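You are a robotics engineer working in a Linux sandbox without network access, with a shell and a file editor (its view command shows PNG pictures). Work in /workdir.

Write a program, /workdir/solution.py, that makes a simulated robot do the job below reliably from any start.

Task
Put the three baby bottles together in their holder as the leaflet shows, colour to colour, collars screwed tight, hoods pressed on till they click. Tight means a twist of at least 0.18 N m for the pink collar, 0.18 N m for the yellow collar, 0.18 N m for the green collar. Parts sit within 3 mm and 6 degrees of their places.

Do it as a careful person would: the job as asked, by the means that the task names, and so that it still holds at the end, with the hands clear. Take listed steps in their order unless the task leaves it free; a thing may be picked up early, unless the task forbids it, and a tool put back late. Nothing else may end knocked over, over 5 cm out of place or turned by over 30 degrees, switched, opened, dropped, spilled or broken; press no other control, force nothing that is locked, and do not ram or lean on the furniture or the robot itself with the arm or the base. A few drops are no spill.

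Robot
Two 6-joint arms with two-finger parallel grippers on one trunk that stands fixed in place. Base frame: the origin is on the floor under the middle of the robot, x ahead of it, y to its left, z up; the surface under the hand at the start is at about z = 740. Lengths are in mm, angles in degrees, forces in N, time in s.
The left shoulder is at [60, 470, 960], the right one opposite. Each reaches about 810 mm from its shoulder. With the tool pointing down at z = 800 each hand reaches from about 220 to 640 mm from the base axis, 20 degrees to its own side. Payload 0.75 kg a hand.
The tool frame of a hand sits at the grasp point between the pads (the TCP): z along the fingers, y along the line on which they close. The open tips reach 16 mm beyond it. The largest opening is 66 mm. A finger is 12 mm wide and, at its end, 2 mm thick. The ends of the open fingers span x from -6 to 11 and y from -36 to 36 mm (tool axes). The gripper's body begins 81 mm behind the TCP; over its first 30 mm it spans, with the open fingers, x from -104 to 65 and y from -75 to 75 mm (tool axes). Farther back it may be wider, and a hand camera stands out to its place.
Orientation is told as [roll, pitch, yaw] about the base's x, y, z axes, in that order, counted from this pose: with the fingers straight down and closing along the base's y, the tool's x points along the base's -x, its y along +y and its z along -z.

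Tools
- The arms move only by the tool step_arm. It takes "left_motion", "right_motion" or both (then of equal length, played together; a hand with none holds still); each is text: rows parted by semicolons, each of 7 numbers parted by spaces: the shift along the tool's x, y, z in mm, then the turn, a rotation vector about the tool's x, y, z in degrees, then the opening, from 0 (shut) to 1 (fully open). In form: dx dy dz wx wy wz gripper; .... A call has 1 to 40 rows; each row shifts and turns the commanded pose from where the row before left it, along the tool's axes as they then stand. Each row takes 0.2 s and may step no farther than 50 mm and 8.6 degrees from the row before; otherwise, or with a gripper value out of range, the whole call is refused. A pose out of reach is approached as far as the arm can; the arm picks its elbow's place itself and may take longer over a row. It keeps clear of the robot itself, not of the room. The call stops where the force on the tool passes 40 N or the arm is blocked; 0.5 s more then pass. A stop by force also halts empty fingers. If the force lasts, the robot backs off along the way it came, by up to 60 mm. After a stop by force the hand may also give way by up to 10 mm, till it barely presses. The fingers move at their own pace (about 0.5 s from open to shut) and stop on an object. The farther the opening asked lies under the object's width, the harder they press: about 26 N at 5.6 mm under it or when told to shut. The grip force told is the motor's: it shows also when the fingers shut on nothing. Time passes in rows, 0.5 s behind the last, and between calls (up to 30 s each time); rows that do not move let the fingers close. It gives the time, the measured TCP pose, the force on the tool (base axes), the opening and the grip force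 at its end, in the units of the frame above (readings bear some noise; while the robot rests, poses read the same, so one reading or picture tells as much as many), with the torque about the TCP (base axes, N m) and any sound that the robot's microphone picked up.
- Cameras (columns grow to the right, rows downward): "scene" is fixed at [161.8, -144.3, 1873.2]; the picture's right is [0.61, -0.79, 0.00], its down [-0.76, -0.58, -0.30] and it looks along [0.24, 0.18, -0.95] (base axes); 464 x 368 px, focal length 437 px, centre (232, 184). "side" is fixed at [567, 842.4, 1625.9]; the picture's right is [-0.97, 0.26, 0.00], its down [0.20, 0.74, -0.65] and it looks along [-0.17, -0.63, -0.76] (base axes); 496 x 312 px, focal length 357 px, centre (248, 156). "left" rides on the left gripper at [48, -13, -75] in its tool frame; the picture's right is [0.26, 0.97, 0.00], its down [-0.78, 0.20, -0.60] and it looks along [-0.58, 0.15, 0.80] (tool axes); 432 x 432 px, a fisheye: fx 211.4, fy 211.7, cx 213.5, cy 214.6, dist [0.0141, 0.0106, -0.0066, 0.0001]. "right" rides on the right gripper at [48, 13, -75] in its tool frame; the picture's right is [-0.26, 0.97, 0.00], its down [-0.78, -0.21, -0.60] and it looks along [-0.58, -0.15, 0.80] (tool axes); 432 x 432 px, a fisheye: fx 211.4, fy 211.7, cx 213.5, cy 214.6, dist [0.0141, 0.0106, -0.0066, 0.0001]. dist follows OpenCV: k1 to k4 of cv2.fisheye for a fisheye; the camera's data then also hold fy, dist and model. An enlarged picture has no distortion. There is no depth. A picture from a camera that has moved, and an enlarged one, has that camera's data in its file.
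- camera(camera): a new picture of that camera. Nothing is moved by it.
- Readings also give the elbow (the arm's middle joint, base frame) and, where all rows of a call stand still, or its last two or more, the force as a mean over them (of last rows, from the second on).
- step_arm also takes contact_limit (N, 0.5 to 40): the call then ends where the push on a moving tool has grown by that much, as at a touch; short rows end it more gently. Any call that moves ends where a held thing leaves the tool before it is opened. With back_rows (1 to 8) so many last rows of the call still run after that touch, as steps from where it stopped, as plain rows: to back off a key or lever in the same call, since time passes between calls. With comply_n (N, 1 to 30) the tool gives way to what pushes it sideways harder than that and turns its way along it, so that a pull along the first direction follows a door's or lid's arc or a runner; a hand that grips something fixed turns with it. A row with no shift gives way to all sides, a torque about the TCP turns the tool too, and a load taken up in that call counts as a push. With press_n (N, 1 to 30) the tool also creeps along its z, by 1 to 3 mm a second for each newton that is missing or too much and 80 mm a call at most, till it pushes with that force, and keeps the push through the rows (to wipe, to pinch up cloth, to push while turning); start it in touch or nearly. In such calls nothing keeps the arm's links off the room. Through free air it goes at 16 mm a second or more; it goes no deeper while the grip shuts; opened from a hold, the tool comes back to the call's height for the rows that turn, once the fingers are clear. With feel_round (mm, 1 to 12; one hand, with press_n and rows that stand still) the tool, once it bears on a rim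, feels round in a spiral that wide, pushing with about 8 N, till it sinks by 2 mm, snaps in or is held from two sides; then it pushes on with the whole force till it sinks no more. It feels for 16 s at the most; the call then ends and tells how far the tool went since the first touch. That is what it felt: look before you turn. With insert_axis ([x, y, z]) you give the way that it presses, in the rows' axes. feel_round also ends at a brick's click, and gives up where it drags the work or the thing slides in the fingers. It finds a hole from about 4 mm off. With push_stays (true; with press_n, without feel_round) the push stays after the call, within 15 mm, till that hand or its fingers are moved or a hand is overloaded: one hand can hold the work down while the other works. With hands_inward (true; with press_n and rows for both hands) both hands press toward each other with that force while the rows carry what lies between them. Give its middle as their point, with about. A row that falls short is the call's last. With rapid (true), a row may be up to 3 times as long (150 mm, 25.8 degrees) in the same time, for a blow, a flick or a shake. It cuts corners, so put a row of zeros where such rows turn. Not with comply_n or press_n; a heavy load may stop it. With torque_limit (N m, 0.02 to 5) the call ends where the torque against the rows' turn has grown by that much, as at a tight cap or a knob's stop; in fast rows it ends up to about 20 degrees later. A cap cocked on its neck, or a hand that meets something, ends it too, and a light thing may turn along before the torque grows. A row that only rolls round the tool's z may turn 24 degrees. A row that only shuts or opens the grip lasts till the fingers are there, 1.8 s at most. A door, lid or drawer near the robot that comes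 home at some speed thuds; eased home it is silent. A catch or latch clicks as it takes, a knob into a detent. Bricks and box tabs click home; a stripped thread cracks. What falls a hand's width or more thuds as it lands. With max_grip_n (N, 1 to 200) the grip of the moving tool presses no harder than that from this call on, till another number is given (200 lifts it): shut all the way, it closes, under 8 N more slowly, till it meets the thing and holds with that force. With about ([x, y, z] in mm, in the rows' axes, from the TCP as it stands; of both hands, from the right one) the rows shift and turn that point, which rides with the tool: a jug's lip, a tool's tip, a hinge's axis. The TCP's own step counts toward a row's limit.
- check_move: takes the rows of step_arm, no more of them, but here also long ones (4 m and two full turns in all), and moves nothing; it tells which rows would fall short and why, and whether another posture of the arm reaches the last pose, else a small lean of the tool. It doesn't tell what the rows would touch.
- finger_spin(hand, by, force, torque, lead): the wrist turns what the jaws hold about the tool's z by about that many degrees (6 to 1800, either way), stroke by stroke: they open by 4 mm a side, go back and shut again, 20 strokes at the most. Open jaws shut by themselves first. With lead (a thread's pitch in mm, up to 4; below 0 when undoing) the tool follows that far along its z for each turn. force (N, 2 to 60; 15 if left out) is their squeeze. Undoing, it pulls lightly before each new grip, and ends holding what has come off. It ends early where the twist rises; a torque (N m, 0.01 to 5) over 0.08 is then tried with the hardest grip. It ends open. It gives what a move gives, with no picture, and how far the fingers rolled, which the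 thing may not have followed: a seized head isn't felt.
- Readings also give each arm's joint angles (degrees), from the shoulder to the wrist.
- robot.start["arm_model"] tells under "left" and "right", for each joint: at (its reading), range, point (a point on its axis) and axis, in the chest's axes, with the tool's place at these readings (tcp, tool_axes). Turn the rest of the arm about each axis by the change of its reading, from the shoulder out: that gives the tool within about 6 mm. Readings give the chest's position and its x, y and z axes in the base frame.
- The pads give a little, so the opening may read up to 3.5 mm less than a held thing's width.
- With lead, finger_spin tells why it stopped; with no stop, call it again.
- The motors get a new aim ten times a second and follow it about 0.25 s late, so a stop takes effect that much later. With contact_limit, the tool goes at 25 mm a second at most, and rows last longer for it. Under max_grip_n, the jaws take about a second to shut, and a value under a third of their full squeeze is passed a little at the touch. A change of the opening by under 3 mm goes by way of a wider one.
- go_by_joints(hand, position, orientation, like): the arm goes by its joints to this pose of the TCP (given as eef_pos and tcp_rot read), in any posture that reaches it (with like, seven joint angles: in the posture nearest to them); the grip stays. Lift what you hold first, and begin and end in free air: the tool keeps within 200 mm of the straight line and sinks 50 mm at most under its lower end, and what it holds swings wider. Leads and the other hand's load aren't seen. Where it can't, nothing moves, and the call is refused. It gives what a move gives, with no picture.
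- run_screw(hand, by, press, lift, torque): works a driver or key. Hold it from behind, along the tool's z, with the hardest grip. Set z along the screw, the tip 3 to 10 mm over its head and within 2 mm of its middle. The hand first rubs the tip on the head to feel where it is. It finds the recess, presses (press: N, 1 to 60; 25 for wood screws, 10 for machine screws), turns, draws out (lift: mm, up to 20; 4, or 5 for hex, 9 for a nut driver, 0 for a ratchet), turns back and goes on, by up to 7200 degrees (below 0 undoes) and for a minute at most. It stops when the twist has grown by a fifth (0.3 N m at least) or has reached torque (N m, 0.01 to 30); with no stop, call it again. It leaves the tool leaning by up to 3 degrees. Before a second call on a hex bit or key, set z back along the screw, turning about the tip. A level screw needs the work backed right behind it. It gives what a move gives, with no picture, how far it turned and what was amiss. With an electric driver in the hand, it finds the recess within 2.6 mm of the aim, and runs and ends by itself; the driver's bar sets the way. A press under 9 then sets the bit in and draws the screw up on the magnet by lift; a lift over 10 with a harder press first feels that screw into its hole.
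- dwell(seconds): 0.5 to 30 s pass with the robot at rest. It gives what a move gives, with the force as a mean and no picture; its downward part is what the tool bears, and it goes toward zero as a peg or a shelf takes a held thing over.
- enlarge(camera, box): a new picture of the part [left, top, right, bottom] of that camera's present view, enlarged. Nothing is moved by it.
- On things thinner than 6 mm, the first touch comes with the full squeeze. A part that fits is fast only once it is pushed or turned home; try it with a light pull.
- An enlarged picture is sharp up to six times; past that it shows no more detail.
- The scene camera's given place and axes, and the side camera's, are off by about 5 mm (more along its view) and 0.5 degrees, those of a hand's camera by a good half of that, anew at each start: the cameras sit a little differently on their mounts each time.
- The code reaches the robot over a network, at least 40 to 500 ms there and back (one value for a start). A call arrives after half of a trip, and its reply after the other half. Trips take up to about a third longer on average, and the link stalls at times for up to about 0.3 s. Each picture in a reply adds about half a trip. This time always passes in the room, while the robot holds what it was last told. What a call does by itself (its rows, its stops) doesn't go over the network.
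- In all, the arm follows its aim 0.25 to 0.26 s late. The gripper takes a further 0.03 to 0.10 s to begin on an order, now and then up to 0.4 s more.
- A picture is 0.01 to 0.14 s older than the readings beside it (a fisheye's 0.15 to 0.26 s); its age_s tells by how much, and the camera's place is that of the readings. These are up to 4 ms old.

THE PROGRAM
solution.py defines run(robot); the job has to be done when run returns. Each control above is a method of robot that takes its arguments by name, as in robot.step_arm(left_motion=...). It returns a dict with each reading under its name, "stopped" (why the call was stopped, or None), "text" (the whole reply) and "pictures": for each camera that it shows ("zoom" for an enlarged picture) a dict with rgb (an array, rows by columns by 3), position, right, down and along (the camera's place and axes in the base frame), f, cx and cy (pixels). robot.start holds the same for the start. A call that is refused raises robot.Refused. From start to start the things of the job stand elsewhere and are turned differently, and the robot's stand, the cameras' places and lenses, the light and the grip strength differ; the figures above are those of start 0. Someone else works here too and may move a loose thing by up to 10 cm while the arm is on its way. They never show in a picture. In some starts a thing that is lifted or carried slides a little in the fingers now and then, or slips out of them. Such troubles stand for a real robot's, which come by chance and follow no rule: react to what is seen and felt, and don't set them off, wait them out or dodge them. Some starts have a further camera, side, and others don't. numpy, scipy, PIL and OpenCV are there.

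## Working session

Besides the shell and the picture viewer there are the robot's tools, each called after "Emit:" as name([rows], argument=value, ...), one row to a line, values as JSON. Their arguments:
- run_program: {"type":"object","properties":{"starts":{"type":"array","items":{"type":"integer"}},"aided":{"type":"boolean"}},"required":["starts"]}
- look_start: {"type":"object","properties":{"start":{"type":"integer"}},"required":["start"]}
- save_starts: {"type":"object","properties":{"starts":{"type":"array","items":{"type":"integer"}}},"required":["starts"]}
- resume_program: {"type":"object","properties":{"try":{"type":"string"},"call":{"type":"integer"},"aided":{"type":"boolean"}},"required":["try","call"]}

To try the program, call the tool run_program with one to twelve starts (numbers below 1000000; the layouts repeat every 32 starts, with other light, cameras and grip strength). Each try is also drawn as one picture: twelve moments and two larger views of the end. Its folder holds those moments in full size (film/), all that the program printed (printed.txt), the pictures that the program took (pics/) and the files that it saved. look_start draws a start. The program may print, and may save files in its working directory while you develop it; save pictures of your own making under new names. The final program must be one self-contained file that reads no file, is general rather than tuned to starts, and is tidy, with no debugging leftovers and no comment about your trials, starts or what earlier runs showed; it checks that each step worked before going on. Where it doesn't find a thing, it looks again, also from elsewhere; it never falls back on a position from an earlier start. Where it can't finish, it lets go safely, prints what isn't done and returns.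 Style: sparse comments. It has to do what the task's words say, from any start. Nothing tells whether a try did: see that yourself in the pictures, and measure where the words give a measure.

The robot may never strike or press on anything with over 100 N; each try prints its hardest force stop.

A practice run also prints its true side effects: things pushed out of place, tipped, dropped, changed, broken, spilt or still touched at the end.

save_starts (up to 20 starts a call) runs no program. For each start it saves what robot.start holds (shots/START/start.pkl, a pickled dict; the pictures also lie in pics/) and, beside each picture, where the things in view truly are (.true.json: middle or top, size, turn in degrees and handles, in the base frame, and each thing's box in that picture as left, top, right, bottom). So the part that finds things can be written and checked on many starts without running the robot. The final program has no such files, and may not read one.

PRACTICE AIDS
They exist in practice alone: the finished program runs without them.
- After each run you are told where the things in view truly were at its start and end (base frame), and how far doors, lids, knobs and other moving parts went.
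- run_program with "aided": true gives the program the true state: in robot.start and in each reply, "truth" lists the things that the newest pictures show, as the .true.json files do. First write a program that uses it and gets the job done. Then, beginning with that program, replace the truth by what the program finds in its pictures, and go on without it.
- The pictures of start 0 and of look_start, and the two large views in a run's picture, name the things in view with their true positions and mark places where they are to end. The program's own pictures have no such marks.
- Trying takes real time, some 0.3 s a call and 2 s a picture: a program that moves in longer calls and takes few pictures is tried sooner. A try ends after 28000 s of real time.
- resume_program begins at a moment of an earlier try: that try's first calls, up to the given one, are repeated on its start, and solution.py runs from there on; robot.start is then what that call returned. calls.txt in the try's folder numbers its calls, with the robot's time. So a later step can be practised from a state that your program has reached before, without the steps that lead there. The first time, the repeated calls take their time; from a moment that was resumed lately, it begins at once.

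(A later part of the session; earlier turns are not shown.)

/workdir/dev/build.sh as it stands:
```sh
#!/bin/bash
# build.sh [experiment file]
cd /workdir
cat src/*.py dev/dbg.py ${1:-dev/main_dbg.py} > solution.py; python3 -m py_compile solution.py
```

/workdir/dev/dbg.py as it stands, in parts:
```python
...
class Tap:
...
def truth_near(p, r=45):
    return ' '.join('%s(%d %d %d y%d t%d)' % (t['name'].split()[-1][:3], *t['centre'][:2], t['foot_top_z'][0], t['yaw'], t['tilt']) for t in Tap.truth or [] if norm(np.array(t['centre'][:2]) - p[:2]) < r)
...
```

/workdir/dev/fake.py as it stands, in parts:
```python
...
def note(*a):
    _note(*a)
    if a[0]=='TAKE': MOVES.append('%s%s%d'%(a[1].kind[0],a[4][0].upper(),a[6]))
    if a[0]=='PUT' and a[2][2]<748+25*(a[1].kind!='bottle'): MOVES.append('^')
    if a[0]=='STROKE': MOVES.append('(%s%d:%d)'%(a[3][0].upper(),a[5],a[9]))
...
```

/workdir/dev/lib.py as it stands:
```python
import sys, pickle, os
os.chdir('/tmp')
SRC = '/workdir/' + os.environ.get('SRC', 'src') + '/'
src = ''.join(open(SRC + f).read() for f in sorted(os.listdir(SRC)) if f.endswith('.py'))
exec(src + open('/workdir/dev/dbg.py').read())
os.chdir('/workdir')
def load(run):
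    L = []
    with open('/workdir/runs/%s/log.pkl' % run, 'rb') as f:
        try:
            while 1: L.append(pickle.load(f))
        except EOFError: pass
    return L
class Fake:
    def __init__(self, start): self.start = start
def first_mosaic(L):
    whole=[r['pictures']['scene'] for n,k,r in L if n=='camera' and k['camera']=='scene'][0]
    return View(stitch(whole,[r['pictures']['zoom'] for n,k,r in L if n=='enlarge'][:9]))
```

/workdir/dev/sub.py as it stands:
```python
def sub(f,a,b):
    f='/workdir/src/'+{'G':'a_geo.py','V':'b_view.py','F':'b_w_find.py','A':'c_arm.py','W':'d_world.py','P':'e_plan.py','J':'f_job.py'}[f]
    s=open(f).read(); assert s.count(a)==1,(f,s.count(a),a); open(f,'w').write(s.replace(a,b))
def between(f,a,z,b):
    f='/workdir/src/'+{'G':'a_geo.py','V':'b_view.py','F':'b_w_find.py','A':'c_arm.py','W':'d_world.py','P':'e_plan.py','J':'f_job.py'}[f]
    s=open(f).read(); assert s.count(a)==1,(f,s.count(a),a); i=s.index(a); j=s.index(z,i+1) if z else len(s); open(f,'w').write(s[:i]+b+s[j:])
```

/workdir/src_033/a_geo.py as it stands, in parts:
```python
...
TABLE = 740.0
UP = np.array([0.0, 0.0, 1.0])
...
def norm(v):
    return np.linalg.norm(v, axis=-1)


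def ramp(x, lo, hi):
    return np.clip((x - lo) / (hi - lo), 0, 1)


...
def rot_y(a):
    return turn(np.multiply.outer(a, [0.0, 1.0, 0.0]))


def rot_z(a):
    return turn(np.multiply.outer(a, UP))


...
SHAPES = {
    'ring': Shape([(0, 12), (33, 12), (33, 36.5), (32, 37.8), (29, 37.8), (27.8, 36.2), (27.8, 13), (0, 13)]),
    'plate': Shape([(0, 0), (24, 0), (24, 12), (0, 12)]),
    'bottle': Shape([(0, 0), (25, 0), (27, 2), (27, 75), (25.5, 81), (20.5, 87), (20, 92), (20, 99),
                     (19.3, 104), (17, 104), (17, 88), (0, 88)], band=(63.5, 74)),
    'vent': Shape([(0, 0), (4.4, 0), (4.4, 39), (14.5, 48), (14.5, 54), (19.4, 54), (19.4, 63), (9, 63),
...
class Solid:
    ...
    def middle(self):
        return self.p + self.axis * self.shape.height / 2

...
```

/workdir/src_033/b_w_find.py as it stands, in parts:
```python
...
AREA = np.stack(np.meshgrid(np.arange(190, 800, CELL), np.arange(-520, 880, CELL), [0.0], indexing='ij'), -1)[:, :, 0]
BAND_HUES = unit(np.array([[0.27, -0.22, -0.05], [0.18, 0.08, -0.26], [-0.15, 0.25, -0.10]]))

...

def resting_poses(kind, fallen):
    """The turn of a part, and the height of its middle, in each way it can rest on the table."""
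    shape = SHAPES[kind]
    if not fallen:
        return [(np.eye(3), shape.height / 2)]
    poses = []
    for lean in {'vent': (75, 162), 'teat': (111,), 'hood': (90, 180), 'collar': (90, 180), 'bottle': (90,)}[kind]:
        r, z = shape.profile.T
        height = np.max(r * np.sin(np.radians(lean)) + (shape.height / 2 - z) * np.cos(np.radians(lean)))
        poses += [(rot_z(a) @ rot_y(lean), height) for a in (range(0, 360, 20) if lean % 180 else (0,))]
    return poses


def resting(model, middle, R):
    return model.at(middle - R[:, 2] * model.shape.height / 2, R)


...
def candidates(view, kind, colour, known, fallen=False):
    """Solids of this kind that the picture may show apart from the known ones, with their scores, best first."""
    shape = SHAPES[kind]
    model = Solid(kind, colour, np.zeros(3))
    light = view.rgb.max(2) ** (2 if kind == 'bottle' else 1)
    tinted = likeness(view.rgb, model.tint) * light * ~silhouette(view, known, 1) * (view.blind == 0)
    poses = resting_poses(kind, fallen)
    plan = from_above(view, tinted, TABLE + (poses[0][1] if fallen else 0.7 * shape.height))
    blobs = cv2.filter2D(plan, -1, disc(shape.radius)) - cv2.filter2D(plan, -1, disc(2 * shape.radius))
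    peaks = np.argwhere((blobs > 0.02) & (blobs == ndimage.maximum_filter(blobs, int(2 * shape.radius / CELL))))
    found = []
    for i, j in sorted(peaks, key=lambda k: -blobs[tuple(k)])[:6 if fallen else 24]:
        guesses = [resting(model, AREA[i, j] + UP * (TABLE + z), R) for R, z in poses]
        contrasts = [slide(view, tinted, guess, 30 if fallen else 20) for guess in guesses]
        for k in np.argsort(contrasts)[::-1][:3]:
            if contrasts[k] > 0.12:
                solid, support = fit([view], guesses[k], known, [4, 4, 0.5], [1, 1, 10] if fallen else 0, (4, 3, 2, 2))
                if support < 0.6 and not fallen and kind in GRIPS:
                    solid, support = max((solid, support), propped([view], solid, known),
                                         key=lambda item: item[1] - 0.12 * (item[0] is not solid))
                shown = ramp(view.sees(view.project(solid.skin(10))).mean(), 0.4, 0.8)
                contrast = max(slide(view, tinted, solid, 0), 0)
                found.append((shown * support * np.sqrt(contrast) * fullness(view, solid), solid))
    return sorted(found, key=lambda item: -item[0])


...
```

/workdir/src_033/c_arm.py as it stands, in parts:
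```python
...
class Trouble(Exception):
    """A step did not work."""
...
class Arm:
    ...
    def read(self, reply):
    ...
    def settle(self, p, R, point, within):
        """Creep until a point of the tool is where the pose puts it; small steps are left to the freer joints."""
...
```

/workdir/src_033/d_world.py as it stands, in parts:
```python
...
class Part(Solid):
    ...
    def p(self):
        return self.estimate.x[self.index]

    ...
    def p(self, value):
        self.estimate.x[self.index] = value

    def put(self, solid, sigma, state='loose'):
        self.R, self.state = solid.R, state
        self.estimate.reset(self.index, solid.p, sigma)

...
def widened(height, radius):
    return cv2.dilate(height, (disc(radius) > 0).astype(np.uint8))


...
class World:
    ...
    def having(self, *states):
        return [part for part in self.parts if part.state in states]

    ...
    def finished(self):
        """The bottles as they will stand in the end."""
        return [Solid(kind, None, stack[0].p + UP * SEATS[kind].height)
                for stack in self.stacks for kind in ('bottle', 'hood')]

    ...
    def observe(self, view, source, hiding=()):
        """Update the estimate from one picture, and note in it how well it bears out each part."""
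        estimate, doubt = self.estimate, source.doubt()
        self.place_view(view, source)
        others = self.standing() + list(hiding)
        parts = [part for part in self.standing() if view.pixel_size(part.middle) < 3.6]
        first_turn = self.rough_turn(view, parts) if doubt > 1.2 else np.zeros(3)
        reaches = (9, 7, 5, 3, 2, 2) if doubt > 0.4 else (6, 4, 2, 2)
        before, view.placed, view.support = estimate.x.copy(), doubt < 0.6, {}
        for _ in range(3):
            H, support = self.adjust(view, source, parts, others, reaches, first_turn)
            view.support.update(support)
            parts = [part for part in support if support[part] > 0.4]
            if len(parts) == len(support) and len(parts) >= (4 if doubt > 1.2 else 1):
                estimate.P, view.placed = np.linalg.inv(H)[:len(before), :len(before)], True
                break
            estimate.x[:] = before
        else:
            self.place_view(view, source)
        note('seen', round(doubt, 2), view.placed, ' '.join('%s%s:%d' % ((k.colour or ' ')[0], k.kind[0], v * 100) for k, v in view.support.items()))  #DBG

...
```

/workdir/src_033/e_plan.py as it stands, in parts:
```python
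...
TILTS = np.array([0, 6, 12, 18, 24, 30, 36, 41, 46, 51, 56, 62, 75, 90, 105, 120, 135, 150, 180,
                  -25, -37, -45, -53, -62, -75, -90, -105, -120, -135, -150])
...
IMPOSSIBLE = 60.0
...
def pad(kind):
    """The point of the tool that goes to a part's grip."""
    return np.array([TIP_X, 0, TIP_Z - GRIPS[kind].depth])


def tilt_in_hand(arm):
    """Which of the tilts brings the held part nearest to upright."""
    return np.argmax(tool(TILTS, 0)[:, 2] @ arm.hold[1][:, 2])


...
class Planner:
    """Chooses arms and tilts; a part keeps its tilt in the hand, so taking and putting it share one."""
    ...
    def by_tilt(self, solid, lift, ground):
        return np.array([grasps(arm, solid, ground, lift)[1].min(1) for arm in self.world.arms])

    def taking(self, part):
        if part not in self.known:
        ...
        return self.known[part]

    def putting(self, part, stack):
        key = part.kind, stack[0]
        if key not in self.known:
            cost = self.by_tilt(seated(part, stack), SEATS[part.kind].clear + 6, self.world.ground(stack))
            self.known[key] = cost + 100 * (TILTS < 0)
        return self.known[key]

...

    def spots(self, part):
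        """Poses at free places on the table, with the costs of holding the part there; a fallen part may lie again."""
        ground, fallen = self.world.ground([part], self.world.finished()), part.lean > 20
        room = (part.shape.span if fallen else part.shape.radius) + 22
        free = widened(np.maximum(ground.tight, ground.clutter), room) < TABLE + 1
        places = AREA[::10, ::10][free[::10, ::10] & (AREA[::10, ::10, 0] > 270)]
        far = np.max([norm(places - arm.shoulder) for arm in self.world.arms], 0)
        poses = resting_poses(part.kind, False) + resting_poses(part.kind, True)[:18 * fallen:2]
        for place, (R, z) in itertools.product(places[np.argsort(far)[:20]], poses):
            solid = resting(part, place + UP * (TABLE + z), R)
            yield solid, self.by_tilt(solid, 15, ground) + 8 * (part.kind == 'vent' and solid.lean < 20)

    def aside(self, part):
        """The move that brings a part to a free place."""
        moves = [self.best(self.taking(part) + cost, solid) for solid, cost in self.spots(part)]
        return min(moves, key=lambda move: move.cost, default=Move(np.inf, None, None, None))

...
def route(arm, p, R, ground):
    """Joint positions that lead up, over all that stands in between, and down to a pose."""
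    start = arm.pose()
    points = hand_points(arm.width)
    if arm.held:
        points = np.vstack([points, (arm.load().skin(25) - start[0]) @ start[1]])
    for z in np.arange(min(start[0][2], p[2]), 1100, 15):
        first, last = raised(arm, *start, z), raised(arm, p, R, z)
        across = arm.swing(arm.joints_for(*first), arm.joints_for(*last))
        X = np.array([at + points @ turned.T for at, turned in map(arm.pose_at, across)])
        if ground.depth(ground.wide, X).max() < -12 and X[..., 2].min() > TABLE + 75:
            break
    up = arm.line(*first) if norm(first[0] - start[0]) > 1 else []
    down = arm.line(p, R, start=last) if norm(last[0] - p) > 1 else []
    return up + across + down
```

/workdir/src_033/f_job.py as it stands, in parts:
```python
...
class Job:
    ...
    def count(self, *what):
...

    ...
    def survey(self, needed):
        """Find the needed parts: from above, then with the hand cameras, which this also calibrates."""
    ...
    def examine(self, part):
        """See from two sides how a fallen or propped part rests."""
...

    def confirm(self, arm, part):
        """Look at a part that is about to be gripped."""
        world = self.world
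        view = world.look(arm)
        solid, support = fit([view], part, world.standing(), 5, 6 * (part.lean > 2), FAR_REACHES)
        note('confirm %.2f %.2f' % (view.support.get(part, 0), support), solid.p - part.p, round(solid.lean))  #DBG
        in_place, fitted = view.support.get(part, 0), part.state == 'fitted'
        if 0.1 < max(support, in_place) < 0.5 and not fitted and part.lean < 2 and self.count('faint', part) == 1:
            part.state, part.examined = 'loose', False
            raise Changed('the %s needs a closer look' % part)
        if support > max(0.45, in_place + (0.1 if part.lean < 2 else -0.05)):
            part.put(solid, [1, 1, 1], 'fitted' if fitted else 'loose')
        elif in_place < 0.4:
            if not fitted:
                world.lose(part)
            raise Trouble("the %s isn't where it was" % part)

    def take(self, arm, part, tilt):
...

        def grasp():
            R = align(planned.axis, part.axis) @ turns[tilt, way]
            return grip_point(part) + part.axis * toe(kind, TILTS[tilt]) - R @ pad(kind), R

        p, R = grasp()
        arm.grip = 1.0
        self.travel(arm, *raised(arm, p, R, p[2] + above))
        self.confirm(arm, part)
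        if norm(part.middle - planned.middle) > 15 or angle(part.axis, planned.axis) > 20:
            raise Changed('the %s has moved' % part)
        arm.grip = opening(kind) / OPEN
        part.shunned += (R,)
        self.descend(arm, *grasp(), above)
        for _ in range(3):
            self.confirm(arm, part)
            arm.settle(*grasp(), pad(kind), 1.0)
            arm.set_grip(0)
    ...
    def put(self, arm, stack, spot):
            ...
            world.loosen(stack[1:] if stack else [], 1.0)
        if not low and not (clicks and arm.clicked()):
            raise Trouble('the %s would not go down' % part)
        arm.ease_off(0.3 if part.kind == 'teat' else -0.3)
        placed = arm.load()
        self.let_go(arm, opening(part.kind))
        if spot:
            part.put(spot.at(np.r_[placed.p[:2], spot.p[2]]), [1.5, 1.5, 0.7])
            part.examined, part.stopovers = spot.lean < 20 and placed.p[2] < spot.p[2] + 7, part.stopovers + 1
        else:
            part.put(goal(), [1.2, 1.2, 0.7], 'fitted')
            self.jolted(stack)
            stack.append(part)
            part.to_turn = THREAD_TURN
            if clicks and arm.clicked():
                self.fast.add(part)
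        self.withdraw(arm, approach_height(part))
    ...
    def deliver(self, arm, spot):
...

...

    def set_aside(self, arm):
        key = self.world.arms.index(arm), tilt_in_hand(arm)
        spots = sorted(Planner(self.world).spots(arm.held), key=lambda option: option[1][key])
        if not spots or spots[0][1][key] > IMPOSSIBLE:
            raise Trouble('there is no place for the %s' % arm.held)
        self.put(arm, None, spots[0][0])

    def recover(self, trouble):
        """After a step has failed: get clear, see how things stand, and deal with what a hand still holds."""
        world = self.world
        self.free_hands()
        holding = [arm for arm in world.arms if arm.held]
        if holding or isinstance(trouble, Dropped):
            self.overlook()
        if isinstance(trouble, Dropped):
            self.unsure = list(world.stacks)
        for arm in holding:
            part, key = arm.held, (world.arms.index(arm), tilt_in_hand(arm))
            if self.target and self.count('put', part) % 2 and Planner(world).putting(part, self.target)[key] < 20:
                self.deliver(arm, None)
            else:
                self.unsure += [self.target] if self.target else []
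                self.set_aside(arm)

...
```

```bash
cd /workdir; cat dev/main_dbg.py; grep -n "resting_poses" src/*.py dev/*.py | cut -c1-160; cat > /tmp/e.py <<'EOF'
exec(open('/workdir/dev/sub.py').read())
between('F', 'def resting_poses(kind, fallen):', 'def resting(model', '''def resting_poses(kind, leans, step=20):
    """The turn of a part, and the height of its middle, as it touches the table at these leans."""
    shape, poses = SHAPES[kind], []
    r, z = shape.profile.T
    for lean in leans:
        height = np.max(r * np.sin(np.radians(lean)) + (shape.height / 2 - z) * np.cos(np.radians(lean)))
        poses += [(rot_z(a) @ rot_y(lean), height) for a in (range(0, 360, step) if lean % 180 else (0,))]
    return poses


''')
sub('F', '''BAND_HUES =''', '''FALLEN_LEANS = {'vent': (75, 162), 'teat': (111,), 'hood': (90, 180), 'collar': (90, 180), 'bottle': (90,)}
BAND_HUES =''')
sub('F', '''    poses = resting_poses(kind, fallen)
''', '''    poses = resting_poses(kind, FALLEN_LEANS[kind] if fallen else (0,))
''')
between('P', '    def spots(self, part):', '    def aside(self', '''    def spots(self, part, askew=False):
        """Poses at free places on the table, with the costs of holding the part there; a fallen part may lie again."""
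        ground, fallen = self.world.ground([part], self.world.finished()), part.lean > 20 or askew
        room = (part.shape.span if fallen else part.shape.radius) + 22
        free = widened(np.maximum(ground.tight, ground.clutter), room) < TABLE + 1
        places = AREA[::10, ::10][free[::10, ::10] & (AREA[::10, ::10, 0] > 270)]
        far = np.max([norm(places - arm.shoulder) for arm in self.world.arms], 0)
        poses = resting_poses(part.kind, (0,) + FALLEN_LEANS[part.kind][:int(fallen)] + (15, 30, 45) * askew, 40)
        for place, (R, z) in itertools.product(places[np.argsort(far)[:20:1 + askew]], poses):
            solid = resting(part, place + UP * (TABLE + z), R)
            unsteady = 8 * (part.kind == 'vent' and solid.lean < 60) + 0.3 * min(solid.lean, 50) * askew
            yield solid, self.by_tilt(solid, 15, ground) + unsteady

''')
sub('P', '''            self.known[key] = cost + 100 * (TILTS < 0)
''', '''            # a hand that leans far sees a collar's way over the neck too poorly
            self.known[key] = cost + 100 * (TILTS < 0) + 8 * ramp(TILTS, 20, 40) * (part.kind == 'collar')
''')
between('J', '    def set_aside(self, arm):', '    def recover(self', '''    def set_aside(self, arm):
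        """Put the held part on the table: upright if its turn in the fingers allows, else as straight as can be."""
        key = self.world.arms.index(arm), tilt_in_hand(arm)
        for askew, limit in ((False, 25), (True, IMPOSSIBLE)):
            spots = sorted(Planner(self.world).spots(arm.held, askew), key=lambda option: option[1][key])
            if spots and spots[0][1][key] < limit:
                return self.put(arm, None, spots[0][0])
        raise Trouble('there is no place for the %s' % arm.held)

''')
sub('J', '''spot.lean < 20 and placed.p[2]''', '''spot.lean < 1 and placed.p[2]''')
sub('J', '''            part, key = arm.held, (world.arms.index(arm), tilt_in_hand(arm))
            if self.target and self.count('put', part) % 2 and Planner(world).putting(part, self.target)[key] < 20:
                self.deliver(arm, None)
''', '''            part, key = arm.held, (world.arms.index(arm), tilt_in_hand(arm))
            cost = Planner(world).putting(part, self.target) if self.target else None
            if self.target and self.count('put', part) % 2 and cost[key] < min(cost.min() + 7, 25):
                self.deliver(arm, None)
''')
sub('J', '''            if arm.held:
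                with suppress(*refusals):
                    self.set_aside(arm)
''', '''            for _ in range(3):
                with suppress(*refusals):
                    if arm.held:
                        self.set_aside(arm)
''')
sub('J', '''    def confirm(self, arm, part):
        """Look at a part that is about to be gripped."""''', '''    def confirm(self, arm, part, again=False):
        """Look at a part that is about to be gripped; when it was just seen from above, a fainter outline will do."""''')
sub('J', '''        if 0.1 < max(support, in_place) < 0.5 and not fitted and part.lean < 2 and self.count('faint', part) == 1:
''', '''        faint = 0.1 < max(support, in_place) < 0.5 and part.lean < 2 and not fitted and not again
        if faint and self.count('faint', part) == 1:
''')
sub('J', '''        elif in_place < 0.4:
''', '''        elif in_place < (0.25 if again else 0.4):
''')
sub('J', '''            self.confirm(arm, part)
            arm.settle(*grasp(), pad(kind), 1.0)''', '''            self.confirm(arm, part, again=True)
            arm.settle(*grasp(), pad(kind), 1.0)''')
EOF
python /tmp/e.py
cat > dev/x_askew.py <<'EOF'


def run(robot):
    robot = Logged(robot) if 'Logged' in globals() else robot
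EOF
grep -n "class \|^def " dev/dbg.py
```

```text
def run(robot):
    import traceback
    try:
        Job(Tap(robot)).run()
    except Exception as e:
        note('CRASH', traceback.format_exc())
        print('CRASH', repr(e)[:200])
src/b_w_find.py:50:def resting_poses(kind, fallen):
src/b_w_find.py:105:    poses = resting_poses(kind, fallen)
src/e_plan.py:119:        poses = resting_poses(part.kind, False) + resting_poses(part.kind, True)[:18 * fallen:2]
dev/lying.py:14:            R,z=resting_poses('vent',True)[0]; v.put(resting(v,np.r_[m[:2],740+z],rot_z(yaw)@R),[1,1,1]); seq=[]; t0=time.time()
7:def note(*a):
9:class Tap:
34:def true_solids(truth=None):
47:def truth_near(p, r=45):
49:def sketch(view, solids, name, scale=2):
```

```bash
cd /workdir; cat > dev/x_askew.py <<'EOF'


def run(robot):
    import traceback, time
    job = Job(Tap(robot))
    world = job.world
    job.survey(world.parts)
    real = Planner.spots
    for kind, least in (('collar', 25), ('hood', 25), ('teat', 25), ('collar', 40), ('vent', 10), ('bottle', 10)):
        def spots(self, part, askew=False):
            for solid, cost in real(self, part, askew):
                yield solid, cost + 100 * (solid.lean < least)
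        try:
            Planner.spots = real
            planner = Planner(world)
            part = min((p for p in world.having('loose') if p.kind == kind and p.examined and not p.stopovers), key=lambda p: planner.taking(p)[:, 5].min())
            job.take(world.arms[planner.taking(part)[:, 5].argmin()], part, 5)
            arm = [a for a in world.arms if a.held][0]
            Planner.spots = spots
            t = time.process_time()
            job.set_aside(arm)
            Planner.spots = real
            print(kind, 'put at lean %.0f' % part.lean, 'cpu %.0f' % (time.process_time() - t), end=' ')
            job.examine(part)
            print('->', part.state, part.middle.round(), round(part.lean), truth_near(part.middle, 40))
        except Exception as e:
            print(kind, 'ERR', repr(e)); note(traceback.format_exc())
            Planner.spots = real
            job.recover(e)
    Planner.spots = real
    job.run()
EOF
sh dev/build.sh dev/x_askew.py; export OMP_NUM_THREADS=1 OPENBLAS_NUM_THREADS=1; (timeout 280 python dev/fake.py 6 | tail -2) & (timeout 280 python dev/fake.py 5 | tail -2); wait; sh dev/build.sh dev/x_askew.py; cp -r src src_035
```

```text
Not done: tightening the pink collar, fitting the pink hood, fitting the yellow collar, fitting the yellow hood, fitting the green collar, fitting the green hood.
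6 18 [5, 4, 4] calls 347 pics 109 sim 740s cpu 53s {} bL0 bL0 bL18 vL0 vL0 vL18 tL0 tR0 ^ tL0 tR12 ^ tL12 cR0 ^ cL12 (L0:290) (L6:246) (L12:70) (L12:70) (L12:70) (L12:70) (L12:70) (L12:70) (L12:70) (L12:70) (L12:70) (L12:70) (L12:70) (L12:70) (L12:70) (L12:70) (L12:70) (L12:70) (L12:70) (L12:70) (L12:70) (L12:70)
Not done: tightening the pink collar, fitting the pink hood, fitting the yellow collar, fitting the yellow hood, fitting the green collar, fitting the green hood.
5 18 [5, 4, 4] calls 396 pics 136 sim 901s cpu 75s {} bL6 bL18 bL0 bL0 bL0 ^ bL0 bL0 bL24 vL0 vL12 vL41 tL6 tL0 tR18 ^ tL18 cR0 ^ cL0 (L0:290) (L0:245) (L0:70) (L0:70) (L0:70) (L0:70) (L0:70) (L0:70) (L0:70) (L0:70) (L0:70) (L0:70) (L0:70) (L0:70) (L0:70) (L0:70) (L0:70) (L0:70)
```

```bash
cd /workdir; grep -n -E "torque|confirm|turned" dev/fake.py | cut -c1-220; export OMP_NUM_THREADS=1 OPENBLAS_NUM_THREADS=1; timeout 280 python dev/fake.py 6 | sort | uniq -c | cut -c1-200 | head
```

```text
38:    def step_arm(s,torque_limit=None,**k):
45:            if torque_limit:
46:                t.turned=getattr(t,'turned',0)+(bearing(R0[:,1])-bearing(R[:,1])+20)%360-20; t.p[2]=851-min(t.turned,546)/91
47:                if t.turned>546: r['stopped']='torque'
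48:            elif not hasattr(t,'turned'): t.p,t.R=p+R@hp,R@hR
53:                if not hasattr(t,'turned'):
62:        r.update({side+'_eef_pos':p,side+'_tcp_rot':Rotation.from_matrix(R@DOWN).as_euler('xyz',degrees=True),side+'_width':s.w[side],side+'_contact_force':[0,0,arm.push or 0],side+'_torque':[0,0,0]})
      1 6 18 [5, 4, 4] calls 347 pics 109 sim 740s cpu 60s {} bL0 bL0 bL18 vL0 vL0 vL18 tL0 tR0 ^ tL0 tR12 ^ tL12 cR0 ^ cL12 (L0:290) (L6:246) (L12:70) (L12:70) (L12:70) (L12:70) (L12:70) (L12:70) (L1
      1 Not done: tightening the pink collar, fitting the pink hood, fitting the yellow collar, fitting the yellow hood, fitting the green collar, fitting the green hood.
     20 Trying again: the grip on the pink collar is wrong.
```

```bash
cd /workdir; sed -n 48,61p dev/fake.py | cut -c1-260; export OMP_NUM_THREADS=1 OPENBLAS_NUM_THREADS=1; (SRC=src_033 timeout 280 python dev/fake.py 6 | sort | uniq -c | cut -c1-100 | head -4) & (timeout 280 python dev/fake.py 7 | sort | uniq -c | cut -c1-260 | head -4); wait
```

```text
            elif not hasattr(t,'turned'): t.p,t.R=p+R@hp,R@hR
            if t.kind=='hood' and abs(t.p[2]-862.5)<2: r['heard']='snap'
            if s.event and s.event(s,t,side): pass
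            elif g>0:
                del s.held[side]
                if not hasattr(t,'turned'):
                    if t.lean>20: t.p[2]+=740-t.skin()[:,2].min()
                    else: t.R=np.eye(3); t.p[2]=740 if t.p[2]<746 else 740+SEATS[t.kind].height
        if g==0 and side not in s.held and s.w[side]>1:
            s.w[side]=0
            for t in s.T:
                if t.kind!='ring' and norm(grip_point(t)-p-R@pad(t.kind))<(16 if t.kind=='collar' else 5) and (t.kind!='collar' or not any(o.kind=='hood' and norm(o.p-t.p)<25 for o in s.T)):
                    s.held[side]=t,R.T@(t.p-p),R.T@t.R; s.w[side]=2*GRIPS[t.kind].radius-2.5; s.grips+=1
        elif g>0: s.w[side]=66*g
      1 6 18 [6, 6, 6] calls 376 pics 113 sim 998s cpu 61s {} bL0 bL0 bL18 vL0 vL0 vL18 tL0 tR0 ^ tL
      1 All three bottles are assembled.
      1 7 18 [4, 5, 4] calls 428 pics 142 sim 938s cpu 77s {} bL12 bL12 bL12 bL18 bL12 ^ bL12 bL12 ^ bL12 bL18 bL24 vL12 vL12 vL24 tR0 ^ tL12 tL18 tR18 ^ tL12 cL0 ^ cL12 (L18:150) (L18:150) (L18:150) (L12:85) (L18:70) (L18:70) (L18:70) (L18:70) (L18:70) (L18:7
      1 Not done: fitting the pink collar, fitting the pink hood, tightening the yellow collar, fitting the yellow hood, fitting the green collar, fitting the green hood.
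      5 Trying again: the bottle doesn't sit right.
     15 Trying again: the grip on the yellow collar is wrong.
```

```bash
cd /workdir; ls src src_033; sed -n 1,37p dev/fake.py | cut -c1-240; sed -n 63,90p dev/fake.py | cut -c1-240
```

```text
src:
a_geo.py
b_view.py
b_w_find.py
c_arm.py
d_world.py
e_plan.py
f_job.py

src_033:
a_geo.py
b_view.py
b_w_find.py
c_arm.py
d_world.py
e_plan.py
f_job.py
final.txt
# kinematic stand-in for the robot: tests logic and planning only.  usage: fake.py layout...
exec(open('/workdir/dev/lib.py').read())
import time, traceback, json
sketch=lambda *a:None
RGB={'pink':(.85,.3,.5),'yellow':(.85,.68,.12),'green':(.2,.65,.28),'white':(.8,.78,.75),'blue':(.15,.42,.8),'amber':(.75,.45,.1)}
def render(view,solids,arm=None):
    h,w=view.blind.shape; im=np.zeros((h,w,3),np.uint8); im[:]=(95,55,33); polys=[]
    a=heading(np.arange(0,361,12))
    for s in solids:
        pr=s.shape.profile
        if s.kind=='bottle': pr=np.insert(pr,3,[(27,64),(27,73)],0)
        if ((s.middle-view.p)@view.R)[2]<5: continue
        for (r0,z0),(r1,z1) in zip(pr,np.roll(pr,-1,0)):
            if r0==r1==0: continue
            A=s.p+(a*r0+UP*z0)@s.R.T; B=s.p+(a*r1+UP*z1)@s.R.T
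            Q=np.stack([A[:-1],A[1:],B[1:],B[:-1]],1); n=unit((unit(a[:-1]+a[1:])*(z1-z0)-UP*(r1-r0))@s.R.T); c=Q.mean(1)
            col=np.array(RGB[s.colour if (s.kind=='bottle' and z0==64) else s.tint]); uv=np.round(view.project(Q).clip(-2e3,4e3)*16).astype(np.int32)
            sh=(0.72+0.28*n[:,2])*(0.2 if s.kind=='collar' and z1<=z0 and z0<24.9 and r0<22.5 else 1)
            for i in np.nonzero(np.sum(n*(view.p-c),1)>0)[0]: polys.append((norm(c[i]-view.p),uv[i],col*sh[i]*255))
    for s in solids:
        if s.kind=='collar' and s.lean<5 and s.p[2]<745: polys.append((1e5,np.round(view.project(s.p+a*24).clip(-2e3,4e3)*16).astype(np.int32),np.array([12.,8,5])))
    for d,uv,c in sorted(polys,key=lambda x:-x[0]): cv2.fillConvexPoly(im,uv,c.tolist(),cv2.LINE_8,4)
    if arm:
        p,R=arm.forward(arm.q)
        for side,pair in itertools.product((1,-1),zip(FINGER,FINGER[1:])):
            C=[(x,side*(arm.width/2+t),z) for z,lo,hi,th in pair for x in (lo+1,hi-1) for t in (0,th)]
            cv2.fillConvexPoly(im,cv2.convexHull(np.round(view.project(p+np.array(C)@R.T)).astype(np.int32)),(15,15,15))
    return cv2.GaussianBlur(im,(0,0),0.7)
class Sim:
    Refused=type("Refused",(Exception,),{})
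    def __init__(s,n,event=None):
        s.start=pickle.load(open('/workdir/shots/%d/start.pkl'%n,'rb')); s.event=event
        tr=json.load(open([os.path.join(d,f) for d,_,fs in os.walk('/workdir/shots/%d'%n) for f in fs if f.endswith('scene.true.json')][0]))
        s.T=true_solids(TRUTHS[n])
        for t in s.T:
            if getattr(t,'tilt',0)>30: m=t.middle; t.R=rot_z(t.yaw)@rot_y(75); t.p=np.r_[m[:2],0]-t.axis*34; t.p[2]+=740-t.skin()[:,2].min()
        s.held={}; s.w={'left':66,'right':66}; s.rows=0; s.calls=0; s.pics=0; s.hits={}; s.grips=0
        return r
    def camera(s,camera):
        s.pics+=1; pic=dict(s.start['pictures'][camera]); v=View(pic); arm=None
        if camera!='scene':
            arm=s.job.world.arms[camera=='right']; v.p,v.R,_=arm.camera(np.zeros(20))
        else: s.big=dict(pic,rgb=np.zeros((1104,1392,3),np.uint8),f=3*pic['f'],cx=3*pic['cx'],cy=3*pic['cy']); s.big['rgb']=render(View(s.big),s.T)
        pic['rgb']=render(v,s.T,arm); s.last=pic['rgb']; return {'pictures':{camera:pic}}
    def enlarge(s,camera,box):
        l,t,r,b=[3*x for x in box]; return {'pictures':{'zoom':dict(s.big,rgb=s.big['rgb'][t:b,l:r],cx=s.big['cx']-l,cy=s.big['cy']-t)}}
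TRUTHS={n:load('020_start%d'%n)[0][2]['truth'] for n in range(12)}
for n in range(12,16):
    T={}
    for d,_,fs in list(os.walk('/workdir/shots/%d'%n))+list(os.walk('/workdir/shots/%d'%(n+32))):
        for f in fs:
            if f.endswith('.true.json'):
                j=json.load(open(os.path.join(d,f)))
                for t in (j if isinstance(j,list) else j['things']): T[t['name'],round(t['centre'][0]/30),round(t['centre'][1]/30)]=t
    TRUTHS[n]=list(T.values())
def lay(t,lean,yaw,xy=None):
    m=t.middle if xy is None else np.r_[xy,0]; t.R=rot_z(yaw)@rot_y(lean); t.p=np.r_[m[:2],0]-t.axis*t.shape.height/2; t.p[2]+=740-t.skin()[:,2].min()
def go(n,event=None,prepare=None):
    sim=Sim(n,event); prepare and prepare(sim); job=sim.job=Job(sim); t0=time.process_time(); note('=====',n); global MOVES; MOVES=[]
    try: job.run()
    except Exception: print(''.join(traceback.format_exc().splitlines(True)[-7:])); cv2.imwrite('/tmp/last.png',sim.last[...,::-1])
    print(n,len(sim.T),[len(s) for s in job.world.stacks],'calls',sim.calls,'pics',sim.pics,'sim %ds'%(sim.rows/5),'cpu %ds'%(time.process_time()-t0),sim.hits,' '.join(MOVES),flush=True)
_note=note
def note(*a):
    _note(*a)
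```

```bash
cd /workdir; diff -r src_033 src | grep -v "^[0-9]" | cut -c1-170 | head -120; sed -n 1,9p dev/dbg.py
```

```text
diff -r src_033/b_w_find.py src/b_w_find.py
> FALLEN_LEANS = {'vent': (75, 162), 'teat': (111,), 'hood': (90, 180), 'collar': (90, 180), 'bottle': (90,)}
< def resting_poses(kind, fallen):
<     """The turn of a part, and the height of its middle, in each way it can rest on the table."""
<     shape = SHAPES[kind]
<     if not fallen:
<         return [(np.eye(3), shape.height / 2)]
<     poses = []
<     for lean in {'vent': (75, 162), 'teat': (111,), 'hood': (90, 180), 'collar': (90, 180), 'bottle': (90,)}[kind]:
<         r, z = shape.profile.T
---
> def resting_poses(kind, leans, step=20):
>     """The turn of a part, and the height of its middle, as it touches the table at these leans."""
>     shape, poses = SHAPES[kind], []
>     r, z = shape.profile.T
>     for lean in leans:
<         poses += [(rot_z(a) @ rot_y(lean), height) for a in (range(0, 360, 20) if lean % 180 else (0,))]
---
>         poses += [(rot_z(a) @ rot_y(lean), height) for a in (range(0, 360, step) if lean % 180 else (0,))]
<     poses = resting_poses(kind, fallen)
---
>     poses = resting_poses(kind, FALLEN_LEANS[kind] if fallen else (0,))
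diff -r src_033/e_plan.py src/e_plan.py
<             self.known[key] = cost + 100 * (TILTS < 0)
---
>             # a hand that leans far sees a collar's way over the neck too poorly
>             self.known[key] = cost + 100 * (TILTS < 0) + 8 * ramp(TILTS, 20, 40) * (part.kind == 'collar')
<     def spots(self, part):
---
>     def spots(self, part, askew=False):
<         ground, fallen = self.world.ground([part], self.world.finished()), part.lean > 20
---
>         ground, fallen = self.world.ground([part], self.world.finished()), part.lean > 20 or askew
<         poses = resting_poses(part.kind, False) + resting_poses(part.kind, True)[:18 * fallen:2]
<         for place, (R, z) in itertools.product(places[np.argsort(far)[:20]], poses):
---
>         poses = resting_poses(part.kind, (0,) + FALLEN_LEANS[part.kind][:int(fallen)] + (15, 30, 45) * askew, 40)
>         for place, (R, z) in itertools.product(places[np.argsort(far)[:20:1 + askew]], poses):
<             yield solid, self.by_tilt(solid, 15, ground) + 8 * (part.kind == 'vent' and solid.lean < 20)
---
>             unsteady = 8 * (part.kind == 'vent' and solid.lean < 60) + 0.3 * min(solid.lean, 50) * askew
>             yield solid, self.by_tilt(solid, 15, ground) + unsteady
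diff -r src_033/f_job.py src/f_job.py
<     def confirm(self, arm, part):
<         """Look at a part that is about to be gripped."""
---
>     def confirm(self, arm, part, again=False):
>         """Look at a part that is about to be gripped; when it was just seen from above, a fainter outline will do."""
<         if 0.1 < max(support, in_place) < 0.5 and not fitted and part.lean < 2 and self.count('faint', part) == 1:
---
>         faint = 0.1 < max(support, in_place) < 0.5 and part.lean < 2 and not fitted and not again
>         if faint and self.count('faint', part) == 1:
<         elif in_place < 0.4:
---
>         elif in_place < (0.25 if again else 0.4):
<             self.confirm(arm, part)
---
>             self.confirm(arm, part, again=True)
<             part.examined, part.stopovers = spot.lean < 20 and placed.p[2] < spot.p[2] + 7, part.stopovers + 1
---
>             part.examined, part.stopovers = spot.lean < 1 and placed.p[2] < spot.p[2] + 7, part.stopovers + 1
>         """Put the held part on the table: upright if its turn in the fingers allows, else as straight as can be."""
<         spots = sorted(Planner(self.world).spots(arm.held), key=lambda option: option[1][key])
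<         if not spots or spots[0][1][key] > IMPOSSIBLE:
<             raise Trouble('there is no place for the %s' % arm.held)
<         self.put(arm, None, spots[0][0])
---
>         for askew, limit in ((False, 25), (True, IMPOSSIBLE)):
>             spots = sorted(Planner(self.world).spots(arm.held, askew), key=lambda option: option[1][key])
>             if spots and spots[0][1][key] < limit:
>                 return self.put(arm, None, spots[0][0])
>         raise Trouble('there is no place for the %s' % arm.held)
<             if self.target and self.count('put', part) % 2 and Planner(world).putting(part, self.target)[key] < 20:
---
>             cost = Planner(world).putting(part, self.target) if self.target else None
>             if self.target and self.count('put', part) % 2 and cost[key] < min(cost.min() + 7, 25):
<             if arm.held:
---
>             for _ in range(3):
<                     self.set_aside(arm)
---
>                     if arm.held:
>                         self.set_aside(arm)
Only in src_033: final.txt


import pickle, time
LOG = []
_f = open('trace.txt', 'w')
np.set_printoptions(precision=1, suppress=True, linewidth=200)
def note(*a):
    print('[%d]' % Tap.n, *a, file=_f, flush=True)
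class Tap:
```

```bash
cd /workdir; cat > /tmp/e.py <<'EOF'
exec(open('/workdir/dev/sub.py').read())
sub('F', '''    poses = resting_poses(kind, FALLEN_LEANS[kind] if fallen else (0,))
''', '''    poses = resting_poses(kind, FALLEN_LEANS[kind]) if fallen else [(np.eye(3), shape.height / 2)]
''')
EOF
python /tmp/e.py; export OMP_NUM_THREADS=1 OPENBLAS_NUM_THREADS=1; (timeout 400 python dev/fake.py 6 5 2 | cut -c1-330) & (timeout 400 python dev/fake.py 7 12 4 | cut -c1-330); wait; sh dev/build.sh dev/x_askew.py; rm -r src_035; cp -r src src_035
```

```text
All three bottles are assembled.
6 18 [6, 6, 6] calls 388 pics 116 sim 1021s cpu 58s {} bL0 bL0 bL18 vL0 vL0 vL18 tL0 tR0 ^ tL0 tR12 ^ tL12 cR0 ^ cL12 (L0:290) (L6:246) (L12:70) cR0 ^ cL0 (L0:290) (L0:246) (L0:70) cL41 ^ cL0 (L0:290) (L0:245) (L0:70) hL0 hR18 ^ hL0 hR41
All three bottles are assembled.
5 18 [6, 6, 6] calls 400 pics 120 sim 1074s cpu 60s {'limit': (array([-37.,  64.,  20., -16.,  88.,  64.]), ['work', 'step', 'screw', 'unhand'])} bL6 bL18 bL0 vL0 vL12 vL41 tL6 tL0 tR18 ^ tL18 cL18 (L24:120) (L24:120) (L24:120) (L24:120) (L18:55) (L18:70) cR0 ^ cL0 (L0:290) (L0:245) (L0:70) cR0 ^ cL6 (L0:290) (L6:245) (L6:70) hL
All three bottles are assembled.
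2 18 [6, 6, 6] calls 393 pics 116 sim 1063s cpu 57s {} bL0 bL6 bL12 vL0 vL0 vL24 tR0 ^ tL6 tR0 ^ tL0 tR24 ^ tL0 cR0 ^ cL0 (L0:290) (L0:246) (L0:70) cR12 ^ cL0 (L0:290) (L0:246) (L0:70) cL18 (L0:290) (L6:246) (L6:70) hL18 hR30 ^ hL12 hR46
All three bottles are assembled.
7 18 [6, 6, 6] calls 424 pics 122 sim 1109s cpu 62s {} bL12 bL12 bL12 vL12 vL12 vL24 tR0 ^ tL12 tL18 tR24 ^ tL12 cL12 (L18:150) (L18:150) (L18:150) (L12:85) (L18:70) cR0 ^ cL12 (L18:156) (L18:156) (L18:156) (L18:67) (L18:70) cR6 ^ cL18 (L24:138) (L24:138) (L24:138) (L18:121) (L18:70) hR0 ^ hL12 hR18 ^ hL12 hR41
All three bottles are assembled.
12 18 [6, 6, 6] calls 353 pics 110 sim 915s cpu 57s {} bL0 bL12 bL6 vL12 vL6 vL6 tL12 tL0 tR0 ^ tL18 cL12 (L24:150) (L24:150) (L18:138) (L18:97) (L18:70) cR0 ^ cL6 (L0:290) (L0:245) (L0:70) cL12 (L0:290) (L6:245) (L12:70) hL18 hR18 ^ hL6 hL30
All three bottles are assembled.
4 18 [6, 6, 6] calls 390 pics 116 sim 1043s cpu 61s {} bL0 bL12 bL6 vL0 vL12 vL0 tR0 ^ tL6 tL12 tL18 cL12 (L0:290) (L6:245) (L12:70) cR18 ^ cL0 (L0:290) (L0:245) (L0:70) cR30 ^ cL0 (L0:290) (L0:245) (L0:70) hR0 ^ hL0 hR6 ^ hL0 hR24 ^ hL12
```

```bash
cd /workdir; python - <<'EOF'
s=open('/workdir/dev/x_askew.py').read()
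s=s.replace("('bottle', 10)):","('bottle', 10)):\n        if norm(world.stacks[1][0].p[:2] - [474, 164]) < 15:\n            break")
open('/workdir/dev/x_askew.py','w').write(s)
EOF
sh dev/build.sh dev/x_askew.py
```

```text
(no output)
```

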